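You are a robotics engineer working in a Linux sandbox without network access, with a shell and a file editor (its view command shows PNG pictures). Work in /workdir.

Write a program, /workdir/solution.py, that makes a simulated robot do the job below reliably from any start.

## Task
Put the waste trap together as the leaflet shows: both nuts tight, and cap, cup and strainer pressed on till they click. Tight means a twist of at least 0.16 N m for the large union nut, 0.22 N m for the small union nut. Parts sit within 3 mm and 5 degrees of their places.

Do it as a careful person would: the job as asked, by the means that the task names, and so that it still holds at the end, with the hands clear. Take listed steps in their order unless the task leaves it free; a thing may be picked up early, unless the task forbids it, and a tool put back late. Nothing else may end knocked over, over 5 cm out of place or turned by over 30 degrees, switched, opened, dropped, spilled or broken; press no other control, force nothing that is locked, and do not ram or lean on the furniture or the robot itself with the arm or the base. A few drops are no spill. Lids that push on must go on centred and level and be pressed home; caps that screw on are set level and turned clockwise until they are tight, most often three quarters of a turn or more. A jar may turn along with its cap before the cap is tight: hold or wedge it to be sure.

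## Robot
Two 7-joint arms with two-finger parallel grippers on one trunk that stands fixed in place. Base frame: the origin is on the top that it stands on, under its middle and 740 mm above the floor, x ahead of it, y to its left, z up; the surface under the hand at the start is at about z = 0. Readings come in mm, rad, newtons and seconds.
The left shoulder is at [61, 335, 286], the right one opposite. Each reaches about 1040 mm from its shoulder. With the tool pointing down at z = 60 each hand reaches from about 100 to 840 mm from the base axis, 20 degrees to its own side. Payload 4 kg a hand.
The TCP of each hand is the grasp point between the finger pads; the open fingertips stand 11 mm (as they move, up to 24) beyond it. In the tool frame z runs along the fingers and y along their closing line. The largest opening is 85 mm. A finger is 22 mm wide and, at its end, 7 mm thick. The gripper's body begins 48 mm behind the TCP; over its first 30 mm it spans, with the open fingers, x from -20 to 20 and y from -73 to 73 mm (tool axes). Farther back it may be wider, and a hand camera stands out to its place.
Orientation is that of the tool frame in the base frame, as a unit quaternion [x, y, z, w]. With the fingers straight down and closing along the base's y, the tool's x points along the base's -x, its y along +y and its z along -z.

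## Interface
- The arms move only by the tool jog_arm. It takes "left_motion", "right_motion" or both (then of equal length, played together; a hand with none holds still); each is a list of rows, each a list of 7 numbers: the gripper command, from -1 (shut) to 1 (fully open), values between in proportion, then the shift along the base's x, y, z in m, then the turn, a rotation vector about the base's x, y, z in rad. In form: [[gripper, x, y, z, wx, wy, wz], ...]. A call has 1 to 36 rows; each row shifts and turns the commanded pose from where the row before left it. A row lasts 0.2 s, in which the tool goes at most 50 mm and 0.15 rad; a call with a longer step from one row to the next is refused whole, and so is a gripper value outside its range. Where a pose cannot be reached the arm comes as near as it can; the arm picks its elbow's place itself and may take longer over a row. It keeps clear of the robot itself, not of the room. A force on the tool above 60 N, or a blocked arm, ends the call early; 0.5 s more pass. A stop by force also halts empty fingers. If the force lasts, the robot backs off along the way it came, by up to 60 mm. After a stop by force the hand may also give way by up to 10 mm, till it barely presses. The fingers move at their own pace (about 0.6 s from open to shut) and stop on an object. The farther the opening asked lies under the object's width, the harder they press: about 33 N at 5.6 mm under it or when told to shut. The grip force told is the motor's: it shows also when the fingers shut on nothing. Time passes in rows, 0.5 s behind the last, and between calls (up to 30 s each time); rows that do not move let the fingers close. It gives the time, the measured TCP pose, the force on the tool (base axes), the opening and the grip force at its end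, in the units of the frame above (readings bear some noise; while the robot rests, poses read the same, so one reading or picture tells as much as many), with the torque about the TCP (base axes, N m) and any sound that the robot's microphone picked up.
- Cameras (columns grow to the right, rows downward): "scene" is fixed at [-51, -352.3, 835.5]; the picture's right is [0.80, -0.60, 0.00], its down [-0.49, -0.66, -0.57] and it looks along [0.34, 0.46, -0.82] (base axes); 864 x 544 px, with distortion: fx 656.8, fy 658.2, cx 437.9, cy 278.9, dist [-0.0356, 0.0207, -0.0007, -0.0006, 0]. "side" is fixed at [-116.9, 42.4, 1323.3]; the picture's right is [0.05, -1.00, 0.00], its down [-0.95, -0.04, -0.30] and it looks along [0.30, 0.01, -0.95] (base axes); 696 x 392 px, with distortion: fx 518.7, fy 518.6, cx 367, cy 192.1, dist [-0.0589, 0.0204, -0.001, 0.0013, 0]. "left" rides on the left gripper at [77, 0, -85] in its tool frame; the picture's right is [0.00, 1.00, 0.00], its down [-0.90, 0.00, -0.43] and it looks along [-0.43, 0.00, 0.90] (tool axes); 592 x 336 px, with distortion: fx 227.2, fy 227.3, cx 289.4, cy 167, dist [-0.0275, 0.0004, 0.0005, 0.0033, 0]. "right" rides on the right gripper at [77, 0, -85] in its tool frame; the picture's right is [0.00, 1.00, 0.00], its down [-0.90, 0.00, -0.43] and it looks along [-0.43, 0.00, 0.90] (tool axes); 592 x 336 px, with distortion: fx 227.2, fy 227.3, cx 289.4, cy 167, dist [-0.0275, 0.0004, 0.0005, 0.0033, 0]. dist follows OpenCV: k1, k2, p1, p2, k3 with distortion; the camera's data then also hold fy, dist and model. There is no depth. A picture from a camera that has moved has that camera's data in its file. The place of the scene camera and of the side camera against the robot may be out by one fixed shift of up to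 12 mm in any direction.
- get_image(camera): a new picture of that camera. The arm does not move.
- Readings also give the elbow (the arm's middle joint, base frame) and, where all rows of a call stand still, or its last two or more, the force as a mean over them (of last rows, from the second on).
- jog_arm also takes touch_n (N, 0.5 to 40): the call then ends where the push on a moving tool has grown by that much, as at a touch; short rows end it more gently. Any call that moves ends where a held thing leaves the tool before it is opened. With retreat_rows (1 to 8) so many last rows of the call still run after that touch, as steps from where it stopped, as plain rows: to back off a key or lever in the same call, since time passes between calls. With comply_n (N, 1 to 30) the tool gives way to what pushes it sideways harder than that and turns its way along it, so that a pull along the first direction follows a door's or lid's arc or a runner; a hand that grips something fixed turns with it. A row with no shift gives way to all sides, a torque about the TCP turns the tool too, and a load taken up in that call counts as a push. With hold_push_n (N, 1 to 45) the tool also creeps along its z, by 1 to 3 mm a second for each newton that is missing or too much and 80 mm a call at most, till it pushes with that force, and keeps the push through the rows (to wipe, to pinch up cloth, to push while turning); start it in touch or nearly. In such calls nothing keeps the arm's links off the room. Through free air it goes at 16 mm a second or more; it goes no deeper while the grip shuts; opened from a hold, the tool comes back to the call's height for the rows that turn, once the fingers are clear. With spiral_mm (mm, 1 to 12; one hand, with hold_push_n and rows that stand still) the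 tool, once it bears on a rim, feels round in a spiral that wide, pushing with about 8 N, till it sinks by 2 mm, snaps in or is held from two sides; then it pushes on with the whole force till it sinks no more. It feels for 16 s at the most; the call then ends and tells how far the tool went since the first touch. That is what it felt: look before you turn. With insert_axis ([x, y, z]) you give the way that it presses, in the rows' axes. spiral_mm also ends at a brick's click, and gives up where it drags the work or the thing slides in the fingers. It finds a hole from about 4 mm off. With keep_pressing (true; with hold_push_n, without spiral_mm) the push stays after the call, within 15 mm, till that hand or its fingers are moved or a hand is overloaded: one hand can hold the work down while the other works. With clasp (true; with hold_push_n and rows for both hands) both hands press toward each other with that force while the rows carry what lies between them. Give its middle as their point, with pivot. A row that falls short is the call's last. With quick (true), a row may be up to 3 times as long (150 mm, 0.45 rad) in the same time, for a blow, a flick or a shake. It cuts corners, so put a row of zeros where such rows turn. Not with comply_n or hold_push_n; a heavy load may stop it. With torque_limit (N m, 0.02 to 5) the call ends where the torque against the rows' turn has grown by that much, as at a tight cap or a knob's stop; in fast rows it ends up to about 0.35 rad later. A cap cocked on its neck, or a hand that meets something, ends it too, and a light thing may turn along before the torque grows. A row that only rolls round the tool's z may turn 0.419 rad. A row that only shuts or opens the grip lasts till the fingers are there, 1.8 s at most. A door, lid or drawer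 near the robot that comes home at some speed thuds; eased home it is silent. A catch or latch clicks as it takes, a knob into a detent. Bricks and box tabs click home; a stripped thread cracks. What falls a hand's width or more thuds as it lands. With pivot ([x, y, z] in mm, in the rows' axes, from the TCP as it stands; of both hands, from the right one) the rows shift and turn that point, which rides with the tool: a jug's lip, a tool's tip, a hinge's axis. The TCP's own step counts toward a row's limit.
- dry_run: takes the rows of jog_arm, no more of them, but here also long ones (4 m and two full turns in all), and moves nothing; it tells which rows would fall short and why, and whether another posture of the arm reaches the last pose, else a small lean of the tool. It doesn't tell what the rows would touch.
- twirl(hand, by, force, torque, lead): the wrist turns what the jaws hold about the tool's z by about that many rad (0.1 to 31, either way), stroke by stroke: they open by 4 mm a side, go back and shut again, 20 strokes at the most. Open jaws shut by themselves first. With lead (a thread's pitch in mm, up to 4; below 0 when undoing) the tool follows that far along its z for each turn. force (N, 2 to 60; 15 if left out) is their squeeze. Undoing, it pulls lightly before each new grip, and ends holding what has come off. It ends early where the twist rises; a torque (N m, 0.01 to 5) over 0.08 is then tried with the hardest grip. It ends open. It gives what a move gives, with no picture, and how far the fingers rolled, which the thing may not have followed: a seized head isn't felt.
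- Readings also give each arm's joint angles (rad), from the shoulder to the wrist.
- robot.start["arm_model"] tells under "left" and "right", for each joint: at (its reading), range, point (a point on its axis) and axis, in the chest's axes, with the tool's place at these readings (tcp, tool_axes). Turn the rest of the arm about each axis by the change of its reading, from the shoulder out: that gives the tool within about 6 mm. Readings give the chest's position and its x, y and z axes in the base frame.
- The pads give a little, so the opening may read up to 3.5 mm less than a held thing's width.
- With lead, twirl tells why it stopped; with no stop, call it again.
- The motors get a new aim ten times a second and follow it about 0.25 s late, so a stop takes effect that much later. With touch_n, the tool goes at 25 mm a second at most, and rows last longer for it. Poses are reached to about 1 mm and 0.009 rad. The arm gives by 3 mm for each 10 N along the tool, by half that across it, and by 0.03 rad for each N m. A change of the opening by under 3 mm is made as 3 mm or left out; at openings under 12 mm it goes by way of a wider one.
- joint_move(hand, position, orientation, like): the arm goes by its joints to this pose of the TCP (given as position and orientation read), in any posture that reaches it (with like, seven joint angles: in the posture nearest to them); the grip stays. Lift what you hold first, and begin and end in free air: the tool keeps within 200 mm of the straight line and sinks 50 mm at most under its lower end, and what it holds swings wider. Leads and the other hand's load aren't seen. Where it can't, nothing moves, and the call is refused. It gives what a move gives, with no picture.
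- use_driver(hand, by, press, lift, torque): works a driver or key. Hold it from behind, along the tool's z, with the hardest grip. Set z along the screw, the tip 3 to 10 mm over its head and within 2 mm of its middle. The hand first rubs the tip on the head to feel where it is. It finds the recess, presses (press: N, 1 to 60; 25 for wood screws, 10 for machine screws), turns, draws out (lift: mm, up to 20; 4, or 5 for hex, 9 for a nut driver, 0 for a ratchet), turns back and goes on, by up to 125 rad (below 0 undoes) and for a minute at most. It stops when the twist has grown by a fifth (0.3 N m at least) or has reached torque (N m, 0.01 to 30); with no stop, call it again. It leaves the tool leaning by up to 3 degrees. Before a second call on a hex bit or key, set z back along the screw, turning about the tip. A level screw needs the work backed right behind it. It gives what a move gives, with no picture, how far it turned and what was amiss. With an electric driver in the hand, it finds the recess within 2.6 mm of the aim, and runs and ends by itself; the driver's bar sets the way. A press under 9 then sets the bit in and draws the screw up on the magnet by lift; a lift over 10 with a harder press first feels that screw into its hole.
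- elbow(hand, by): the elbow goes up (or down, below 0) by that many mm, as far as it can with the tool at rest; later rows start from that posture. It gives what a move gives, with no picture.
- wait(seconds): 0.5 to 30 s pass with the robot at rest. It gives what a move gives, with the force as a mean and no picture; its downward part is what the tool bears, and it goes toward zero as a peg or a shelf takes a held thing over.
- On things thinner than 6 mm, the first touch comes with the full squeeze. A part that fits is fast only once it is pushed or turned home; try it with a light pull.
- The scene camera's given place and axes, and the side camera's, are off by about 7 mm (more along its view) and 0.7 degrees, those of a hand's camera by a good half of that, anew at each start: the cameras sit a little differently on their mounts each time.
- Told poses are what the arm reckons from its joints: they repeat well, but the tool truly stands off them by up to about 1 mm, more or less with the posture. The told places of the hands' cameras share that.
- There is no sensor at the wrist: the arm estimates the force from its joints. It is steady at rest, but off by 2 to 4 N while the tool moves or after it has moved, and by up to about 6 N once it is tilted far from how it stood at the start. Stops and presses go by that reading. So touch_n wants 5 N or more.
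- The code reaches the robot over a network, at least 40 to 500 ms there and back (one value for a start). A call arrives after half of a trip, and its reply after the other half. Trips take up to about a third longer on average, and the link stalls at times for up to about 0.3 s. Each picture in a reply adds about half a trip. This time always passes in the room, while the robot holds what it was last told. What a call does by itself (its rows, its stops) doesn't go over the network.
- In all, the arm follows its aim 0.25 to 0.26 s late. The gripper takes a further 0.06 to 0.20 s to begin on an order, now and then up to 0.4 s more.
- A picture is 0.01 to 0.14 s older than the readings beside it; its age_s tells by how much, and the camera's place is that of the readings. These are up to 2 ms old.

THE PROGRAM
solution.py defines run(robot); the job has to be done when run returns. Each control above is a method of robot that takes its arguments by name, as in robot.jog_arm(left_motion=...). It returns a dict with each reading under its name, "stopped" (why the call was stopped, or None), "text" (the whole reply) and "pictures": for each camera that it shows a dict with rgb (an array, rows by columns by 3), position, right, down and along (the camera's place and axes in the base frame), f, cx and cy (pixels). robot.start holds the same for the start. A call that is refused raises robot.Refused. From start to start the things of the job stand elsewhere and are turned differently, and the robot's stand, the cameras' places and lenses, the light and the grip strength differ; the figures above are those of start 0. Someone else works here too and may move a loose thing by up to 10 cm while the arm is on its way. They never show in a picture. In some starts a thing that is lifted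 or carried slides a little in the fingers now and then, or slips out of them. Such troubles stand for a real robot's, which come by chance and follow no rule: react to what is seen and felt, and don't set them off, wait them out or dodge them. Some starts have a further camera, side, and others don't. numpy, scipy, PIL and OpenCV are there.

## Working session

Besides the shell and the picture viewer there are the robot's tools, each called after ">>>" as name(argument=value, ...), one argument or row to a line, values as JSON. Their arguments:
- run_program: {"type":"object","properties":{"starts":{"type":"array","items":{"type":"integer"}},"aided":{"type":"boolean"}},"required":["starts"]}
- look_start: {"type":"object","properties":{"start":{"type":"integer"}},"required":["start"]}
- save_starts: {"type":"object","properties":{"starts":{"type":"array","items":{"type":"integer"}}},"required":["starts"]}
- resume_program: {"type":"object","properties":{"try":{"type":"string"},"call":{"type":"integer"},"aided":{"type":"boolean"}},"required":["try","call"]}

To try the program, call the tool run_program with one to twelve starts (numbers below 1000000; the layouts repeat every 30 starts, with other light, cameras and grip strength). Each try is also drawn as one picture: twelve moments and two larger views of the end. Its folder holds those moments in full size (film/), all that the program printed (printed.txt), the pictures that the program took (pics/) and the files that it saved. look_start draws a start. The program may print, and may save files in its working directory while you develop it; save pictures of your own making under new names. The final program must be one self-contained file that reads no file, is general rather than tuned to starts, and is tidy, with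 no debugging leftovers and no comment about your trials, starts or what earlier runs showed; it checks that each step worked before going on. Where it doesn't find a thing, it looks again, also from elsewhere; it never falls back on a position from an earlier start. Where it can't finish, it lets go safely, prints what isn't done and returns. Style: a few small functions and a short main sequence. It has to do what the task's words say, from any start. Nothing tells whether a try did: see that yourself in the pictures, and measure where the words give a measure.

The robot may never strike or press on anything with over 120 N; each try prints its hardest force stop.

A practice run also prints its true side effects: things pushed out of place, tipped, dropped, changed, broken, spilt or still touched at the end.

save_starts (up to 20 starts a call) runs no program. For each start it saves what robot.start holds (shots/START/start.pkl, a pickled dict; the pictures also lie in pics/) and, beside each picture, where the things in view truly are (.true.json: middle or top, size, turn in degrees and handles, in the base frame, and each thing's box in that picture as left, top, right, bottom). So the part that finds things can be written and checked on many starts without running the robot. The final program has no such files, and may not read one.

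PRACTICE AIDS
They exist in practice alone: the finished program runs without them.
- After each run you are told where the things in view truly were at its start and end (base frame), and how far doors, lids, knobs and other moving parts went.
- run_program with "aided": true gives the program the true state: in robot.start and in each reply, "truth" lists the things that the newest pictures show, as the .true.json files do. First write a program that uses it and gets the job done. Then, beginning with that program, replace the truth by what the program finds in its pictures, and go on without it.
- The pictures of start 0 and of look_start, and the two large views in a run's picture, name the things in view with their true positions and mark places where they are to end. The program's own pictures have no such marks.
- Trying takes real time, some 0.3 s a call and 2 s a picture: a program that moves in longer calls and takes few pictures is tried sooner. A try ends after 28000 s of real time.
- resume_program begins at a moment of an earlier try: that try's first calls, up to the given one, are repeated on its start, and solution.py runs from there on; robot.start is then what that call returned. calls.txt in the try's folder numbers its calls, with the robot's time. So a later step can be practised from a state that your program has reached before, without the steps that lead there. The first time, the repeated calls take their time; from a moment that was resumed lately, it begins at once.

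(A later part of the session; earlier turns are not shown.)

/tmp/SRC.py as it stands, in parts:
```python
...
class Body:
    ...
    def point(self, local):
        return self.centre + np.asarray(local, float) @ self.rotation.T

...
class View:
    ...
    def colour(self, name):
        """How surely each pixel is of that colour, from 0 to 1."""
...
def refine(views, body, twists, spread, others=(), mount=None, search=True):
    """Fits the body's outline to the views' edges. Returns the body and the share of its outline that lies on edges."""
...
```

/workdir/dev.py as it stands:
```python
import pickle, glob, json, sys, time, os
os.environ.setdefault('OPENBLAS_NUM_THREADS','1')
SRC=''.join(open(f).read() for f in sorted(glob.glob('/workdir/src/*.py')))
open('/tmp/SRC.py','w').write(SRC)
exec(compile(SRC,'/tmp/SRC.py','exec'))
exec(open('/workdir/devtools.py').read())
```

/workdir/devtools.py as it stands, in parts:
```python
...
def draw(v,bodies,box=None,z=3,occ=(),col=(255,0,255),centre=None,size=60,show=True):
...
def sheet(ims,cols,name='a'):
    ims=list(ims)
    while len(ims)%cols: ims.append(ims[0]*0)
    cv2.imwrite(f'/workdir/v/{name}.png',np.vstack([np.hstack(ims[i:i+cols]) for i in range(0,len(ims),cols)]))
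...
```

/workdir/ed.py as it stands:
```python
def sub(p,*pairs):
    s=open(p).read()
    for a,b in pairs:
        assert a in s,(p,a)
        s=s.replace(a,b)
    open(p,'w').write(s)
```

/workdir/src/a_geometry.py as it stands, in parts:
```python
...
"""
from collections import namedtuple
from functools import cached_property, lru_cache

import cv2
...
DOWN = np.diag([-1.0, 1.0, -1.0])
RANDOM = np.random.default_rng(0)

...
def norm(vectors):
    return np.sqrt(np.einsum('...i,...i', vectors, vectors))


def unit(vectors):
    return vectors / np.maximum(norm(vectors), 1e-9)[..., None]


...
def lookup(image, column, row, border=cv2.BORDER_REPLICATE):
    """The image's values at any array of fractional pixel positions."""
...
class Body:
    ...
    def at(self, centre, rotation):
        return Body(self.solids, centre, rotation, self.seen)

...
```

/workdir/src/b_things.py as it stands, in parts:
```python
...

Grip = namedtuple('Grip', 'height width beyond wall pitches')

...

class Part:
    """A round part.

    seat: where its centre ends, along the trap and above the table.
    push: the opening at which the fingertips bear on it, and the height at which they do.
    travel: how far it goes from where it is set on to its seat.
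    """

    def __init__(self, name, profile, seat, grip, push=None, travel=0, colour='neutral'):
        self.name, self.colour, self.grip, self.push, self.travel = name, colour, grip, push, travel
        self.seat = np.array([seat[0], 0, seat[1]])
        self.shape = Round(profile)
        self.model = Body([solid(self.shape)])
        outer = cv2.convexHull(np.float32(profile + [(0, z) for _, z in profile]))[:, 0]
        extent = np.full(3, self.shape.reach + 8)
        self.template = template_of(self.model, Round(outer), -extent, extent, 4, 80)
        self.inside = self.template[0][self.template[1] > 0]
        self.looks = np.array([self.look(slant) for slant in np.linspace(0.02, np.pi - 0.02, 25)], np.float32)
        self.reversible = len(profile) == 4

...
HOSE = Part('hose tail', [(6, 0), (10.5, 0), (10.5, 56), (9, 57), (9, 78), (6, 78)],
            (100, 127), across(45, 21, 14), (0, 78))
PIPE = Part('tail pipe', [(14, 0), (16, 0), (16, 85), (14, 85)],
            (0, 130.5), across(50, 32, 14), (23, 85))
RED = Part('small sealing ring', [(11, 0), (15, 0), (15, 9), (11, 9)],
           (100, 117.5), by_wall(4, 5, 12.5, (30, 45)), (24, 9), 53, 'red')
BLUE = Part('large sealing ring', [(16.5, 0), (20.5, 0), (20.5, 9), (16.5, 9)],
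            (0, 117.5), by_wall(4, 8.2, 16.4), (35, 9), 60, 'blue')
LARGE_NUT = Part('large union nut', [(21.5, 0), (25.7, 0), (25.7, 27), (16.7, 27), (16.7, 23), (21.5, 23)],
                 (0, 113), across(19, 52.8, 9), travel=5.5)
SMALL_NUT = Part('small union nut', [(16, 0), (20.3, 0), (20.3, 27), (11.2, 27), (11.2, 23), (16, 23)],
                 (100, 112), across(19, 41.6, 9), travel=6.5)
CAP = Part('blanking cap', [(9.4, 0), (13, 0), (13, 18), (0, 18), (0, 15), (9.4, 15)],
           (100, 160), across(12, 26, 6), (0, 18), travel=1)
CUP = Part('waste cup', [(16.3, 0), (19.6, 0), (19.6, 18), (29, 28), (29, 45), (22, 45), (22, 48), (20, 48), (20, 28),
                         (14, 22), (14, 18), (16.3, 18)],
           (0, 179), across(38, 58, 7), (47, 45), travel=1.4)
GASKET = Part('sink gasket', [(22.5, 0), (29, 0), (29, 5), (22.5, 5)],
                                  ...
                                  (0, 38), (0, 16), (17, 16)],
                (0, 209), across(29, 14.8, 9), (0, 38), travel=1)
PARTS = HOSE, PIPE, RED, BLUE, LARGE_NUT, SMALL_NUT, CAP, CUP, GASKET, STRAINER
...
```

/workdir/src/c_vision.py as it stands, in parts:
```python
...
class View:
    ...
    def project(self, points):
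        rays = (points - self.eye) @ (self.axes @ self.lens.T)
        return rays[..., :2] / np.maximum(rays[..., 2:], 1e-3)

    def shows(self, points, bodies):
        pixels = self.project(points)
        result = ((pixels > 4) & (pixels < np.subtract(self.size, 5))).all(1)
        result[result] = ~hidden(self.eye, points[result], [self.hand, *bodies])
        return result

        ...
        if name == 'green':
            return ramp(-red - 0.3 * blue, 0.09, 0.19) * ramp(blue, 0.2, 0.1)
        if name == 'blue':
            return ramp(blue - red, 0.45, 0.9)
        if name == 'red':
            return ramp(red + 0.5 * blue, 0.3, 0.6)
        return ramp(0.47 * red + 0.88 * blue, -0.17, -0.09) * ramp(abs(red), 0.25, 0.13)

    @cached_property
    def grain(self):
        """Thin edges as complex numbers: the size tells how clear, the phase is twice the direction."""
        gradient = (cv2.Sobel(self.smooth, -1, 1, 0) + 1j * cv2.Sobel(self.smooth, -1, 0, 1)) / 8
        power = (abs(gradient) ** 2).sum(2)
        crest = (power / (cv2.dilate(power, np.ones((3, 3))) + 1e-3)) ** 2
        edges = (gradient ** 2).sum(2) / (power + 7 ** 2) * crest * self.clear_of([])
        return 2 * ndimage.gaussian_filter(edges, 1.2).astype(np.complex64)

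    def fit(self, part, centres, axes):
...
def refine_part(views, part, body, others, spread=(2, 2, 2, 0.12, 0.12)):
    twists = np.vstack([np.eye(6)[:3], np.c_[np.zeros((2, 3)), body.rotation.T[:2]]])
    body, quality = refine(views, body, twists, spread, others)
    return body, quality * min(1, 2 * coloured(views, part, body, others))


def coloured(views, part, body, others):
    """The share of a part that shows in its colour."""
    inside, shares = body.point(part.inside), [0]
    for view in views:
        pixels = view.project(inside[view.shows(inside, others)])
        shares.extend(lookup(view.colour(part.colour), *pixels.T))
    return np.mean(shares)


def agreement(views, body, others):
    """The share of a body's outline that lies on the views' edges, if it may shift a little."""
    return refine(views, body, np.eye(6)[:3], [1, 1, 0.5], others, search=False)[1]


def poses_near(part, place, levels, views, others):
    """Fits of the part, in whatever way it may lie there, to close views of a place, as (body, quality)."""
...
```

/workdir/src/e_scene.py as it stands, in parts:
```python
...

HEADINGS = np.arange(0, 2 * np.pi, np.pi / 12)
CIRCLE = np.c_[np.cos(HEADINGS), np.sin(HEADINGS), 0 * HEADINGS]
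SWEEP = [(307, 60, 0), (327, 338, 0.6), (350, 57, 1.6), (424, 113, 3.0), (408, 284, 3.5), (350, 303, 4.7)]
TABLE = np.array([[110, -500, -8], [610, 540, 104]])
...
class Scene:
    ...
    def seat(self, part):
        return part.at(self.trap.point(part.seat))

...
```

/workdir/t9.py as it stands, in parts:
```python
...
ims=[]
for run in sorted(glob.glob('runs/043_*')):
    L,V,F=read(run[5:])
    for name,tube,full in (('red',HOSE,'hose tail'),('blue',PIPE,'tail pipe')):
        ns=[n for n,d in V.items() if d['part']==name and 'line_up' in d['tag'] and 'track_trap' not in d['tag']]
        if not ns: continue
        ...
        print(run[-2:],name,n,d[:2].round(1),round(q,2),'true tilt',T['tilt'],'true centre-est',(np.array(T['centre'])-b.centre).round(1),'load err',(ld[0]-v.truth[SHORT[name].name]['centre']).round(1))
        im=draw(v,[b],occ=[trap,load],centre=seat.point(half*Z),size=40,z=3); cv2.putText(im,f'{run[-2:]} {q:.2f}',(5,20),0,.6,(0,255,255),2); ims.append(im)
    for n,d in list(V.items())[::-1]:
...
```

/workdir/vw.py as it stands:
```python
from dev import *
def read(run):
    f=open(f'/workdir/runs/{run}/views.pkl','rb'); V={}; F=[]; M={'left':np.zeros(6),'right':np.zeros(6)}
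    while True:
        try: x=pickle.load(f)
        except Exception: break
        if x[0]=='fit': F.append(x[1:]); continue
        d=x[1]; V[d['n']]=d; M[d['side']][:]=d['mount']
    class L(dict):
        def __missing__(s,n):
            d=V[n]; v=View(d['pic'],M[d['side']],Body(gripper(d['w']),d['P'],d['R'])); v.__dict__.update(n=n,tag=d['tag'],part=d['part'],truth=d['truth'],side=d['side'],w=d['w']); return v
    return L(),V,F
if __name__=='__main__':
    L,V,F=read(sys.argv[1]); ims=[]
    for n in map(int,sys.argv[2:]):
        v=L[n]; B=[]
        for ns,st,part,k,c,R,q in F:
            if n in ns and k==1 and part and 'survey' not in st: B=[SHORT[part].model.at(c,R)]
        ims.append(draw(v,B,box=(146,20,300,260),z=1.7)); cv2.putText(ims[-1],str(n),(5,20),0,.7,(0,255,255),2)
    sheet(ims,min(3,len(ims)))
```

View /workdir/v/a.png

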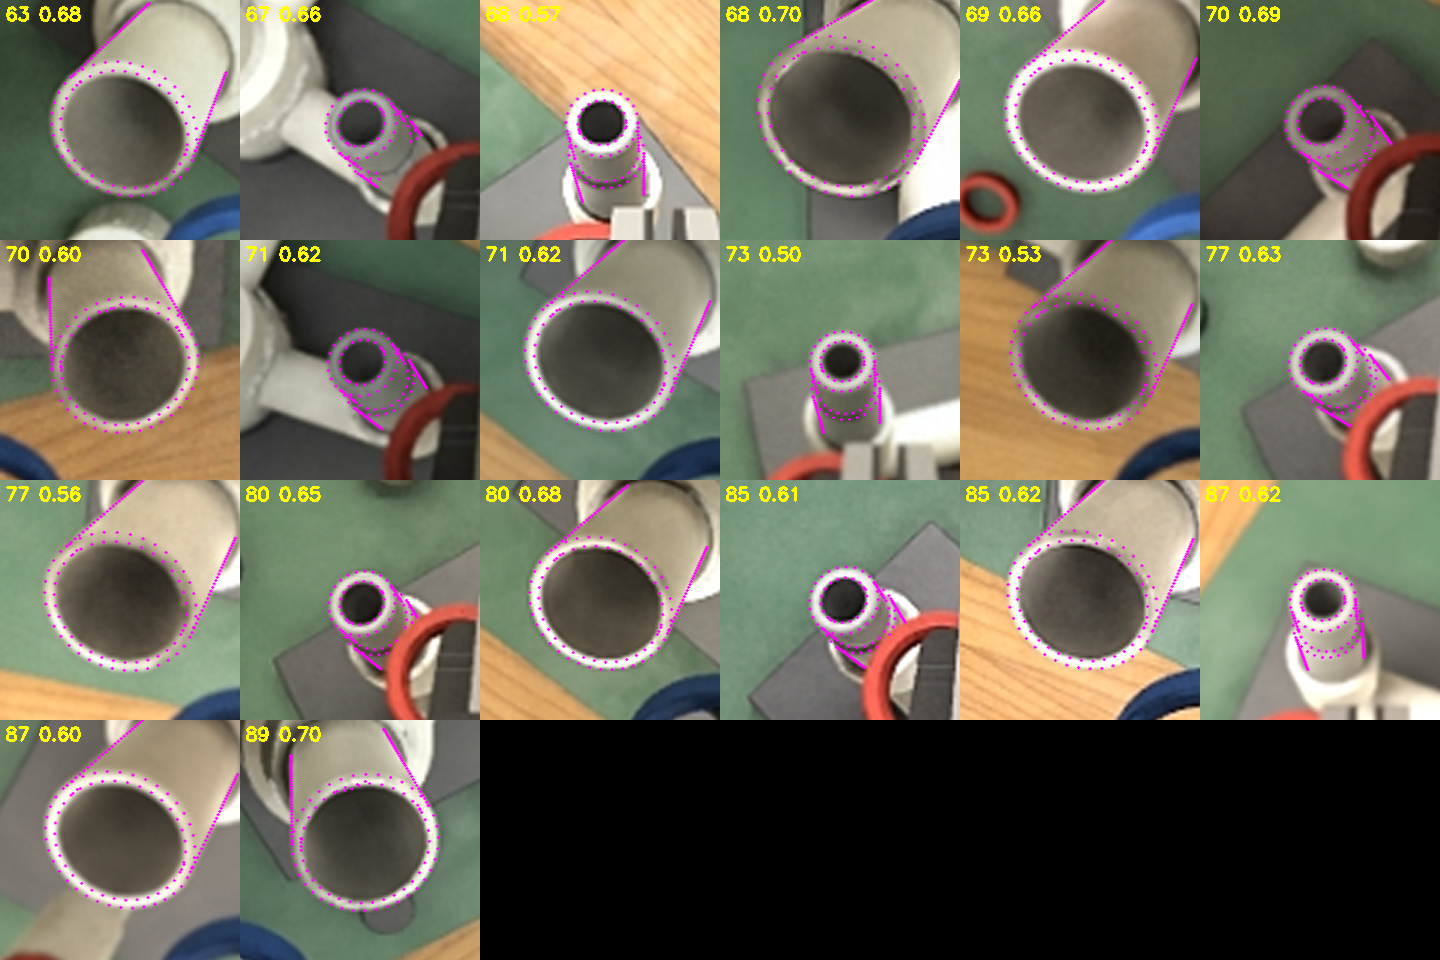

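```bash
cd /workdir; cat > t10.py <<'E'
from vw import *
ims=[]
for run in sorted(glob.glob('runs/043_*')):
    L,V,F=read(run[5:])
    for name in ('red',):
        ns=[n for n,d in V.items() if d['part']==name and 'line_up' in d['tag'] and 'track_trap' not in d['tag']]
        if not ns: continue
        n=ns[0]; v=L[n]
        fits=[(SHORT[name].model.at(c,R),q) for k_,st,part,k,c,R,q in F if k_==[n] and k==1]
        b=fits[1][0] if fits[1][1]>fits[0][1]+0.04 else fits[0][0]
        T=v.truth[SHORT[name].name]; P,R=V[n]['P'],V[n]['R']
        print(run[-2:],[(((f.centre-P)@R).round(1),tiltof(f),round(q,2)) for f,q in fits],'true',((T['centre']-P)@R).round(1),T['tilt'],'w',v.w,'age',V[n]['pic'].get('age_s'))
        im=draw(v,[b],centre=b.centre,size=45,z=4); cv2.putText(im,f'{run[-2:]}',(5,20),0,.6,(0,255,255),2); ims.append(im)
sheet(ims,3)
E
python t10.py
```

```text
67 [(array([-10.9, -13.5,  24.9]), 1.2, 0.35), (array([-11.3, -14.2,  24.8]), 0.3, 0.41)] true [-12.6 -12.3  22.8] 1 w 4.0 age 0.022
68 [(array([ -9.7, -13.1,  24.1]), 1.2, 0.39), (array([-12.8, -12.4,  23.7]), 0.8, 0.45)] true [-11.  -13.   22.3] 2 w 4.4 age 0.099
70 [(array([-10.7, -11.9,  24.3]), 1.2, 0.41), (array([-10.7, -11.9,  24.2]), 1.8, 0.41)] true [-10.6 -12.4  22.1] 2 w 4.4 age 0.101
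71 [(array([-11.8, -12.7,  24.9]), 1.2, 0.36), (array([-16.1, -14.2,  24.6]), 0.3, 0.53)] true [-13.3 -12.8  24. ] 2 w 4.0 age 0.055
73 [(array([-11.7, -12.6,  25. ]), 2.0, 0.29), (array([-12.4, -10.5,  25. ]), 0.5, 0.44)] true [-11.7 -13.3  24.9] 2 w 4.2 age 0.045
77 [(array([-12.8, -12.4,  24.3]), 1.5, 0.49), (array([-13. , -12.2,  24.3]), 0.4, 0.43)] true [-11.7 -13.3  22.5] 2 w 3.8 age 0.095
80 [(array([-11.2, -11.5,  23.4]), 0.5, 0.54), (array([-11.2, -11.7,  23.6]), 1.7, 0.57)] true [-10.9 -13.6  23.1] 3 w 4.0 age 0.013
85 [(array([-12.7, -13.1,  24.7]), 2.9, 0.49), (array([-14.3, -13.5,  24.2]), 0.7, 0.54)] true [-12.2 -13.1  24. ] 1 w 4.0 age 0.035
87 [(array([-11.5, -13.2,  23.7]), 0.9, 0.66), (array([-11.5, -13.3,  23.8]), 0.6, 0.66)] true [-10.6 -13.2  23.3] 2 w 4.6 age 0.032
```

View /workdir/v/a.png

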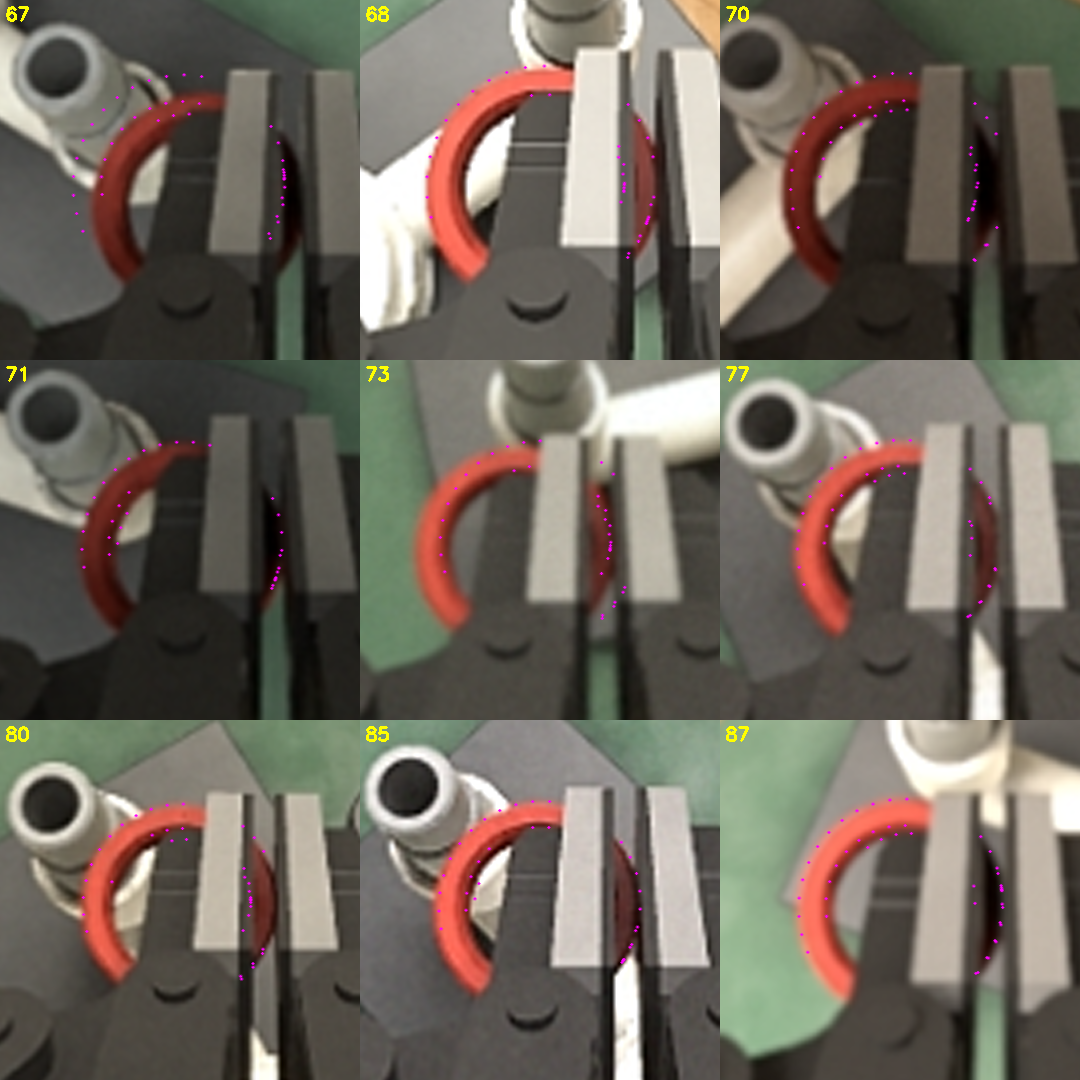

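```bash
cd /workdir; cat > t11.py <<'E'
from vw import *
import copy
def tinted(v,colour,mode):
    w=copy.copy(v); logs=np.log(v.smooth+8)
    if mode==0: w.smooth=(100*v.colour(colour))[...,None].astype(np.float32)*np.ones(3,np.float32)
    else:
        s=v.smooth; x=s[...,0]-s[...,1] if colour=='red' else s[...,2]-s[...,0]
        w.smooth=np.dstack([np.maximum(x,0)]*3).astype(np.float32)
    return w
ims=[]; E={}
for run in sorted(glob.glob('runs/043_*')):
    L,V,F=read(run[5:])
    for name,tube in (('red',HOSE),('blue',PIPE)):
        part=SHORT[name]
        ns=[n for n,d in V.items() if d['part']==name and 'line_up' in d['tag'] and 'track_trap' not in d['tag']]
        if not ns: continue
        n=ns[0]; v=L[n]; P,R=V[n]['P'],V[n]['R']
        tr=[(c,R_) for k_,st,p,k,c,R_,q in F if k_==[n] and k>1][-1]
        fits=[(part.model.at(c,R_),q) for k_,st,p,k,c,R_,q in F if k_==[n] and k==1]
        old=fits[1][0] if fits[1][1]>fits[0][1]+0.04 else fits[0][0]
        trap=TRAP.at(*tr); seat=tube.at(trap.point(tube.seat)); half=tube.shape.half
        prior=part.at(P+R@([-11.35,-12.5,24.4] if part is RED else [0,-16.4,24.1]),Z)
        b,q=refine([v],seat,np.c_[np.cross(np.eye(3)[:2],half*Z),np.eye(3)[:2]],[0.025,0.025],[trap,prior])
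        te=(b.point(half*Z)-v.truth[tube.name]['centre'])[:2]; T=np.array(v.truth[part.name]['centre'])
        res={'prior':prior,'old':old}; qs=[]
        for mode in (0,1):
            res[mode],q=refine([tinted(v,part.colour,mode)],prior,np.eye(6)[:5],[1.5,1.5,0.6,0.04,0.04]); qs.append(round(q,2))
        print(run[-2:],name,{k:((x.centre-T)-np.r_[te,0]).round(1) for k,x in res.items()},qs,[tiltof(res[m]) for m in (0,1)],v.truth[part.name]['tilt'])
        for k,x in res.items(): E.setdefault((name,k),[]).append((x.centre-T)-np.r_[te,0])
        im=draw(v,[res[0]],centre=prior.centre,size=48,z=2.5); cv2.putText(im,f'{run[-2:]}',(5,20),0,.6,(0,255,255),2); ims.append(im)
for k,e in E.items(): e=np.array(e); print(k,np.sqrt((e[:,:2]**2).sum(1).mean()).round(2),e[:,2].mean().round(2),e[:,2].std().round(2))
sheet(ims,5)
E
python t11.py
```

```text
63 blue {'prior': array([ 1.3,  2. , -0. ]), 'old': array([ 0.2,  1.2, -0.3]), 0: array([-0.3,  1.5, -0.3]), 1: array([-0.1,  1.2, -0.2])} [0.34, 0.43] [5.3, 3.6] 0
67 red {'prior': array([ 2.1,  1.6, -0.2]), 'old': array([ 1.5,  3.2, -0.5]), 0: array([ 2.5, -2.4, -0.3]), 1: array([ 0.6, -0.8, -0.3])} [0.37, 0.39] [0.1, 0.3] 1
68 red {'prior': array([-1.5, -2.2, -1.7]), 'old': array([-0.5, -1. , -2.2]), 0: array([-0.4, -0.3, -1.5]), 1: array([-1.7, -0.3, -1.6])} [0.53, 0.46] [0.4, 0.3] 2
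68 blue {'prior': array([ 0.2, -2.2, -0.6]), 'old': array([-0.3, -0.7, -0. ]), 0: array([-0.7, -0.4, -1.2]), 1: array([-0.9, -0.3, -1. ])} [0.36, 0.4] [3.0, 2.2] 0
69 blue {'prior': array([ 0. ,  0.2, -0.1]), 'old': array([ 0. , -0.3,  0.5]), 0: array([ 0.7, -1.3, -0. ]), 1: array([ 0.5, -0.9, -0.2])} [0.39, 0.5] [4.7, 3.4] 1
70 red {'prior': array([ 0.6, -0.1, -2.1]), 'old': array([ 1.2, -0.4, -1.6]), 0: array([ 0.1,  0.2, -2.4]), 1: array([ 0.1,  0.3, -2.1])} [0.5, 0.39] [1.3, 1.0] 2
70 blue {'prior': array([ 0.5,  0.2, -0.9]), 'old': array([ 0.3,  1. , -0.4]), 0: array([-1.3,  0.7, -1.1]), 1: array([-1.1,  1.1, -1.2])} [0.34, 0.33] [4.6, 4.3] 2
71 red {'prior': array([4.3, 1. , 1.1]), 'old': array([ 0.7,  0.9, -2.4]), 0: array([5.3, 0.2, 1.1]), 1: array([ 0.5, -0. ,  1. ])} [0.29, 0.47] [1.1, 1.2] 2
71 blue {'prior': array([ 1.3,  0.3, -1.5]), 'old': array([-0.4,  0.4, -0.2]), 0: array([-0.5,  0.1, -1.6]), 1: array([-1.2, -0.3, -1.2])} [0.42, 0.47] [2.3, 1.6] 0
73 red {'prior': array([-2.4, -0.4,  0.6]), 'old': array([-4. ,  0.8, -0.6]), 0: array([-0.4,  0.2,  0.1]), 1: array([-0.5,  0.1,  0.5])} [0.6, 0.64] [1.7, 0.8] 2
73 blue {'prior': array([-0.6, -0.1, -2.3]), 'old': array([-0.7,  0.4, -1.7]), 0: array([-2.3, -0.5, -2.8]), 1: array([-2.1, -0.1, -2.5])} [0.39, 0.4] [0.8, 1.3] 6
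77 red {'prior': array([-0.6, -1.9, -1.1]), 'old': array([-0.2, -0.9, -2. ]), 0: array([-0.9, -0.1, -1.1]), 1: array([-0.6, -0.3, -0.9])} [0.33, 0.44] [0.6, 0.4] 2
77 blue {'prior': array([ 1.7,  0.1, -1.6]), 'old': array([ 1.8, -0.8, -1.2]), 0: array([ 1.3,  0.1, -1.4]), 1: array([-0.8,  0.4, -1.6])} [0.26, 0.3] [3.4, 2.4] 3
80 red {'prior': array([ 0.4, -1. , -1.3]), 'old': array([-0.2,  0. , -0.4]), 0: array([-0.3,  0.2, -1.1]), 1: array([-0.3,  0. , -1. ])} [0.36, 0.51] [0.4, 0.3] 3
80 blue {'prior': array([ 1.8,  0.4, -1.2]), 'old': array([0.1, 0.6, 0.1]), 0: array([-1.9, -0.5, -0.9]), 1: array([-0.8, -0.2, -1.3])} [0.4, 0.53] [3.3, 1.4] 1
85 red {'prior': array([-3. , -1.9,  0.4]), 'old': array([-1.1, -0.4, -1.6]), 0: array([-0.2, -0. ,  0.3]), 1: array([-0.6, -0.1,  0.4])} [0.69, 0.55] [0.6, 1.5] 1
85 blue {'prior': array([-1.7, -2. , -1.6]), 'old': array([-1.7, -1. , -1.1]), 0: array([-2.5, -1.5, -1.8]), 1: array([-2.1, -1.2, -1.8])} [0.41, 0.48] [3.3, 1.3] 2
87 red {'prior': array([ 0.7,  0.5, -1.3]), 'old': array([ 0.4, -0.4, -0.9]), 0: array([ 0.4, -0.5, -1.7]), 1: array([ 0.4, -0.4, -1.2])} [0.48, 0.36] [2.7, 2.5] 2
87 blue {'prior': array([ 0.5, -0.3,  0. ]), 'old': array([ 0. , -0.7,  0.8]), 0: array([-1.4, -1.5,  0.4]), 1: array([-0.5, -1.1, -0.2])} [0.36, 0.43] [3.2, 1.8] 1
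89 blue {'prior': array([ 0.4, -0.7, -2.1]), 'old': array([ 0.2,  0.4, -0.8]), 0: array([-0.9,  1.6, -2.4]), 1: array([-0.4,  1.4, -2.1])} [0.36, 0.35] [5.6, 1.9] 2
('blue', 'prior') 1.58 -1.09 0.79
('blue', 'old') 1.08 -0.39 0.71
('blue', 0) 1.79 -1.2 0.91
('blue', 1) 1.42 -1.21 0.73
('red', 'prior') 2.54 -0.62 1.06
('red', 'old') 1.98 -1.35 0.73
('red', 0) 2.17 -0.73 1.04
('red', 1) 0.82 -0.56 0.98
```

View /workdir/v/a.png

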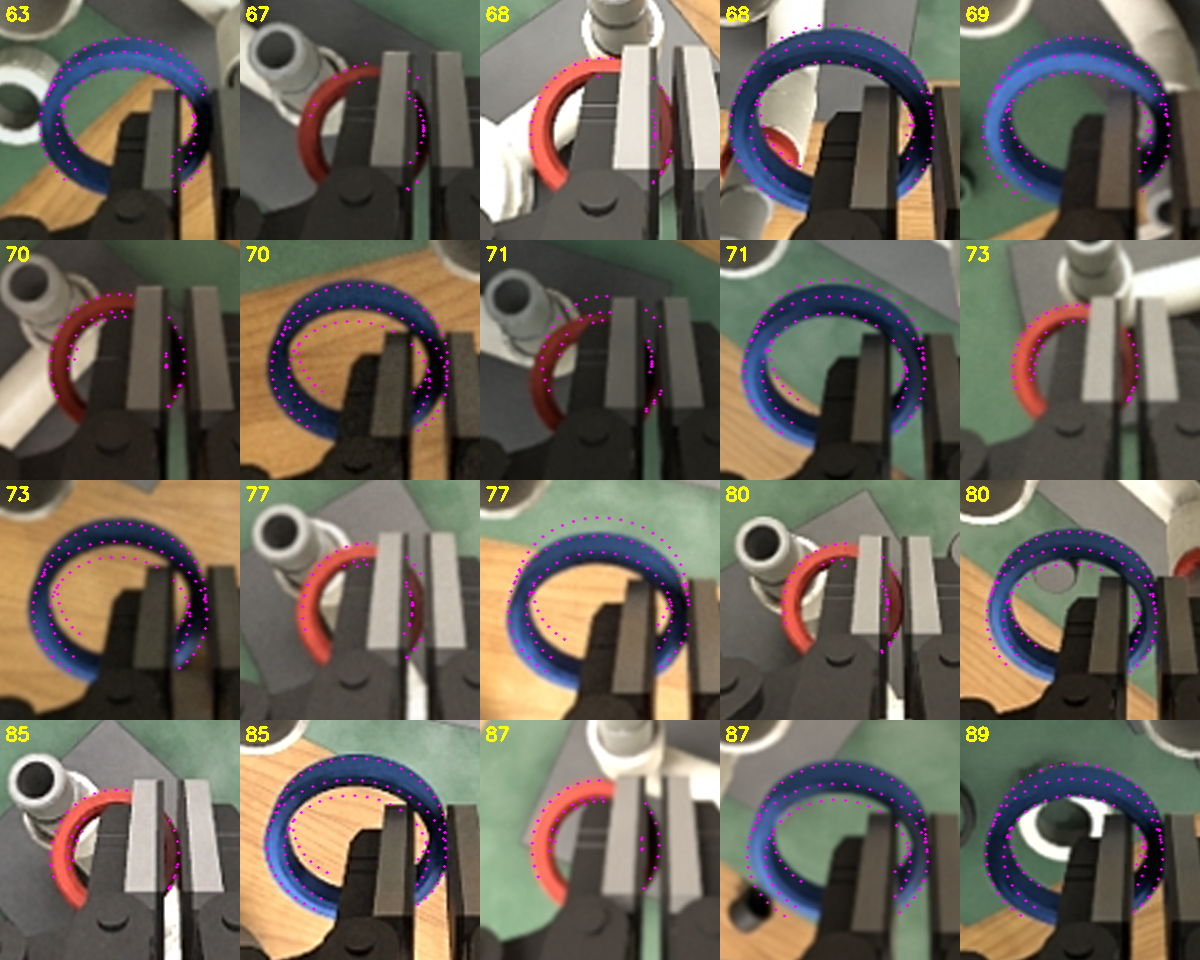

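```bash
cd /workdir; cp -r src /tmp/src_043; cat > e1.py <<'E'
from ed import sub
sub('src/a_geometry.py',("from collections import namedtuple\n","from collections import namedtuple\nfrom copy import copy\n"))
s=open('src/b_things.py').read()
i=s.index("Grip = namedtuple"); j=s.index("class Part:")
s=s[:i]+'''Grip = namedtuple('Grip', 'height span width beyond wall pitches')


def across(height, width, beyond):
    """A grip across the part at a height above its lower end, with the fingertips that far beyond."""
    return Grip(height, width, width, beyond, 0, np.radians(range(-150, 151, 15)))


def by_wall(height, width, radius, pitches=(0,)):
    """A grip on a ring's wall, which leaves it round. A pitched finger puts only its corner into a narrow bore."""
    return Grip(height, width, width, 0, radius, np.radians(pitches))


def squashing(span, width):
    """A grip across a ring, which gives from its span to that width."""
    return Grip(2, span, width, 0, 0, np.radians(range(-45, 46, 15)))


'''+s[j:]
open('src/b_things.py','w').write(s)
sub('src/b_things.py',
("""    push: the opening""","""    grip: how it is held to be put on.
    spare: a grip that serves only to turn it over or to bring it to a better spot.
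    push: the opening"""),
("""    travel: how far it goes from where it is set on to its seat.
""","""    travel: how far it goes from where it is set on to its seat.
    twist: the torque at which it is tight, in N m.
"""),
("""grip, push=None, travel=0, colour='neutral'):
        self.name, self.colour, self.grip, self.push, self.travel = name, colour, grip, push, travel
""","""grip, spare=None, push=None, travel=0, twist=0, colour='neutral'):
        self.name, self.colour, self.grip, self.spare = name, colour, grip, spare
        self.push, self.travel, self.twist = push, travel, twist
"""),
("across(45, 21, 14), (0, 78))","across(45, 21, 14), push=(0, 78))"),
("across(50, 32, 14), (23, 85))","across(50, 32, 14), push=(23, 85))"),
("by_wall(4, 5, 12.5, (30, 45)), (24, 9), 53, 'red')","by_wall(4, 5, 12.5, (37, 45)), squashing(30, 14.5), push=(23, 9), travel=53, colour='red')"),
("by_wall(4, 8.2, 16.4), (35, 9), 60, 'blue')","by_wall(4, 8.2, 16.4), squashing(41, 19.5), push=(34, 9), travel=60, colour='blue')"),
("across(19, 52.8, 9), travel=5.5)","across(19, 52.8, 9), across(8, 52.8, 9), travel=5.5, twist=0.16)"),
("(100, 112), across(19, 41.6, 9), travel=6.5)","(100, 112.5), across(19, 41.6, 9), across(8, 41.6, 9), travel=6, twist=0.22)"),
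("across(12, 26, 6), (0, 18), travel=1)","across(12, 26, 6), across(5, 26, 6), push=(0, 18), travel=1)"),
("across(38, 58, 7), (47, 45), travel=1.4)","across(38, 58, 7), across(8, 39.2, 6), push=(47, 45), travel=1.4)"),
("across(29, 14.8, 9), (0, 38), travel=1)","across(29, 14.8, 9), across(3, 37, 6), push=(0, 38), travel=1)"),
)
sub('src/c_vision.py',
('''    @cached_property
    def grain''','''    def reddened(self):
        """The view with nothing in it but how red each pixel is."""
        view = copy(self)
        view.smooth = np.maximum(self.smooth[..., :1] - self.smooth[..., 1:2], 0).repeat(3, 2)
        return view

    @cached_property
    def grain'''),
('''    body, quality = refine(views, body, twists, spread, others)
    return body, quality * min(1, 2 * coloured(views, part, body, others))
''','''    body, quality = refine(views, body, twists, spread, others)
    if part is CAP and mouth_evidence(views, body, others) < 0:
        body = part.at(body.centre, -body.axis)
    return body, quality * min(1, 2 * coloured(views, part, body, others))


def mouth_evidence(views, cap, others):
    """Above zero if the cap's mouth is at the end where it is taken to be. The mouth shows darker than its rim."""
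    evidence, bore = 0, CAP.shape.profile[0, 0]
    for view in views:
        end = np.sign((view.eye - cap.centre) @ cap.axis)
        rim, inner = (cap.point((bore + step) * CIRCLE + end * CAP.shape.half * Z) for step in (1.5, -1.8))
        shown = view.shows(rim, others) & view.shows(inner, others)
        slant = abs(unit(view.eye - rim.mean(0)) @ cap.axis)
        if slant > 0.3 and shown.mean() > 0.5:
            light = [np.log(lookup(view.smooth, *view.project(ring[shown]).T).mean(1) + 8) for ring in (rim, inner)]
            evidence += end * slant * shown.mean() / norm(view.eye - cap.centre) ** 2 * np.clip(0.12 - np.mean(light[0] - light[1]), -0.12, 0.12)
    return evidence
'''))
sub('src/e_scene.py',("""HEADINGS = np.arange(0, 2 * np.pi, np.pi / 12)
CIRCLE = np.c_[np.cos(HEADINGS), np.sin(HEADINGS), 0 * HEADINGS]
""",""))
sub('src/a_geometry.py',("""RANDOM = np""","""HEADINGS = np.arange(0, 2 * np.pi, np.pi / 12)
CIRCLE = np.c_[np.cos(HEADINGS), np.sin(HEADINGS), 0 * HEADINGS]
RANDOM = np"""))
E
python e1.py; cat > t12.py <<'E'
from vw import *
for run in sorted(glob.glob('runs/043_*')):
    L,V,F=read(run[5:]); out=[]
    for ns,st,part,k,c,R,q in F:
        if part=='cap' and k==1 and st[-1]=='confirm' and len(ns)==3:
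            cap=CAP.model.at(c,R); 
            row=[]
            for n in ns:
                view=L[n]; end = np.sign((view.eye - cap.centre) @ cap.axis); bore=9.4
                rim, inner = (cap.point((bore + step) * CIRCLE + end * 9 * Z) for step in (1.5, -1.8))
                shown = view.shows(rim, []) & view.shows(inner, [])
                slant = abs(unit(view.eye - rim.mean(0)) @ cap.axis)
                if shown.sum()>3:
                    light = [np.log(lookup(view.smooth, *view.project(ring[shown]).T).mean(1) + 8) for ring in (rim, inner)]
                    row.append((int(end),round(slant,2),round(shown.mean(),1),round(float(np.mean(light[0]-light[1])),2)))
            print(run[-2:],ns,tiltof(cap),L[ns[0]].truth['blanking cap']['tilt'],row,round(1e5*mouth_evidence([L[n] for n in ns],cap,[]),2))
        if part=='cap' and k==1 and st[-1]=='inspect':
            print('   inspect',round(1e5*mouth_evidence([L[n] for n in ns],CAP.model.at(c,R),[]),2))
E
python t12.py
```

```text
67 [81, 82, 83] 26.9 28 [(1, 0.91, 1.0, -0.02), (1, 0.47, 1.0, 0.03), (1, 0.74, 1.0, 0.03)] 0.78
   inspect 0.99
68 [89, 90, 91] 1.5 0 [(1, 1.0, 1.0, 0.0), (1, 0.82, 1.0, -0.06), (1, 0.92, 1.0, -0.02)] 1.26
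   inspect 1.18
70 [70, 71, 72] 2.7 0 [(1, 0.99, 1.0, -0.01), (1, 0.81, 1.0, 0.02), (1, 0.91, 1.0, -0.01)] 1.14
   inspect 1.05
71 [70, 71, 72] 2.6 0 [(1, 1.0, 1.0, -0.03), (1, 0.77, 1.0, -0.02), (1, 0.88, 1.0, -0.02)] 1.07
   inspect 0.82
73 [63, 64, 65] 0.4 0 [(1, 0.99, 1.0, 0.03), (1, 0.8, 1.0, -0.01), (1, 0.9, 1.0, -0.03)] 0.92
   inspect 0.85
77 [65, 66, 67] 89.8 90 [(1, 0.07, 1.0, 0.28), (-1, 0.33, 1.0, 0.17), (1, 0.95, 1.0, 0.8)] -0.31
77 [69, 70, 71] 89.2 90 [(1, 0.05, 1.0, -0.03), (-1, 0.04, 1.0, 0.02), (1, 0.95, 1.0, -0.26)] 0.35
77 [73, 74, 75] 6.6 180 [(1, 0.99, 1.0, 0.63), (1, 0.71, 1.0, 1.29), (1, 0.83, 1.0, 0.93)] -1.01
77 [77, 78, 79] 1.6 180 [(1, 0.99, 1.0, 0.61), (1, 0.8, 1.0, 0.87), (1, 0.9, 1.0, 0.78)] -1.09
77 [82, 83, 84] 12.2 180 [(1, 0.95, 1.0, 0.44), (1, 0.66, 1.0, 0.81), (1, 0.71, 1.0, 0.68)] -0.9
77 [87, 88, 89] 1.4 180 [(1, 0.99, 1.0, 0.67), (1, 0.81, 1.0, 0.93), (1, 0.9, 1.0, 0.67)] -1.09
80 [62, 63, 64] 2.2 0 [(1, 0.99, 1.0, -0.03), (1, 0.81, 1.0, -0.01), (1, 0.9, 1.0, -0.03)] 1.0
   inspect 0.95
87 [76, 77, 78] 90.6 90 [(1, 0.53, 1.0, 0.13), (1, 0.37, 1.0, 0.19), (1, 0.01, 1.0, 0.06)] -0.09
   inspect 0.96
```

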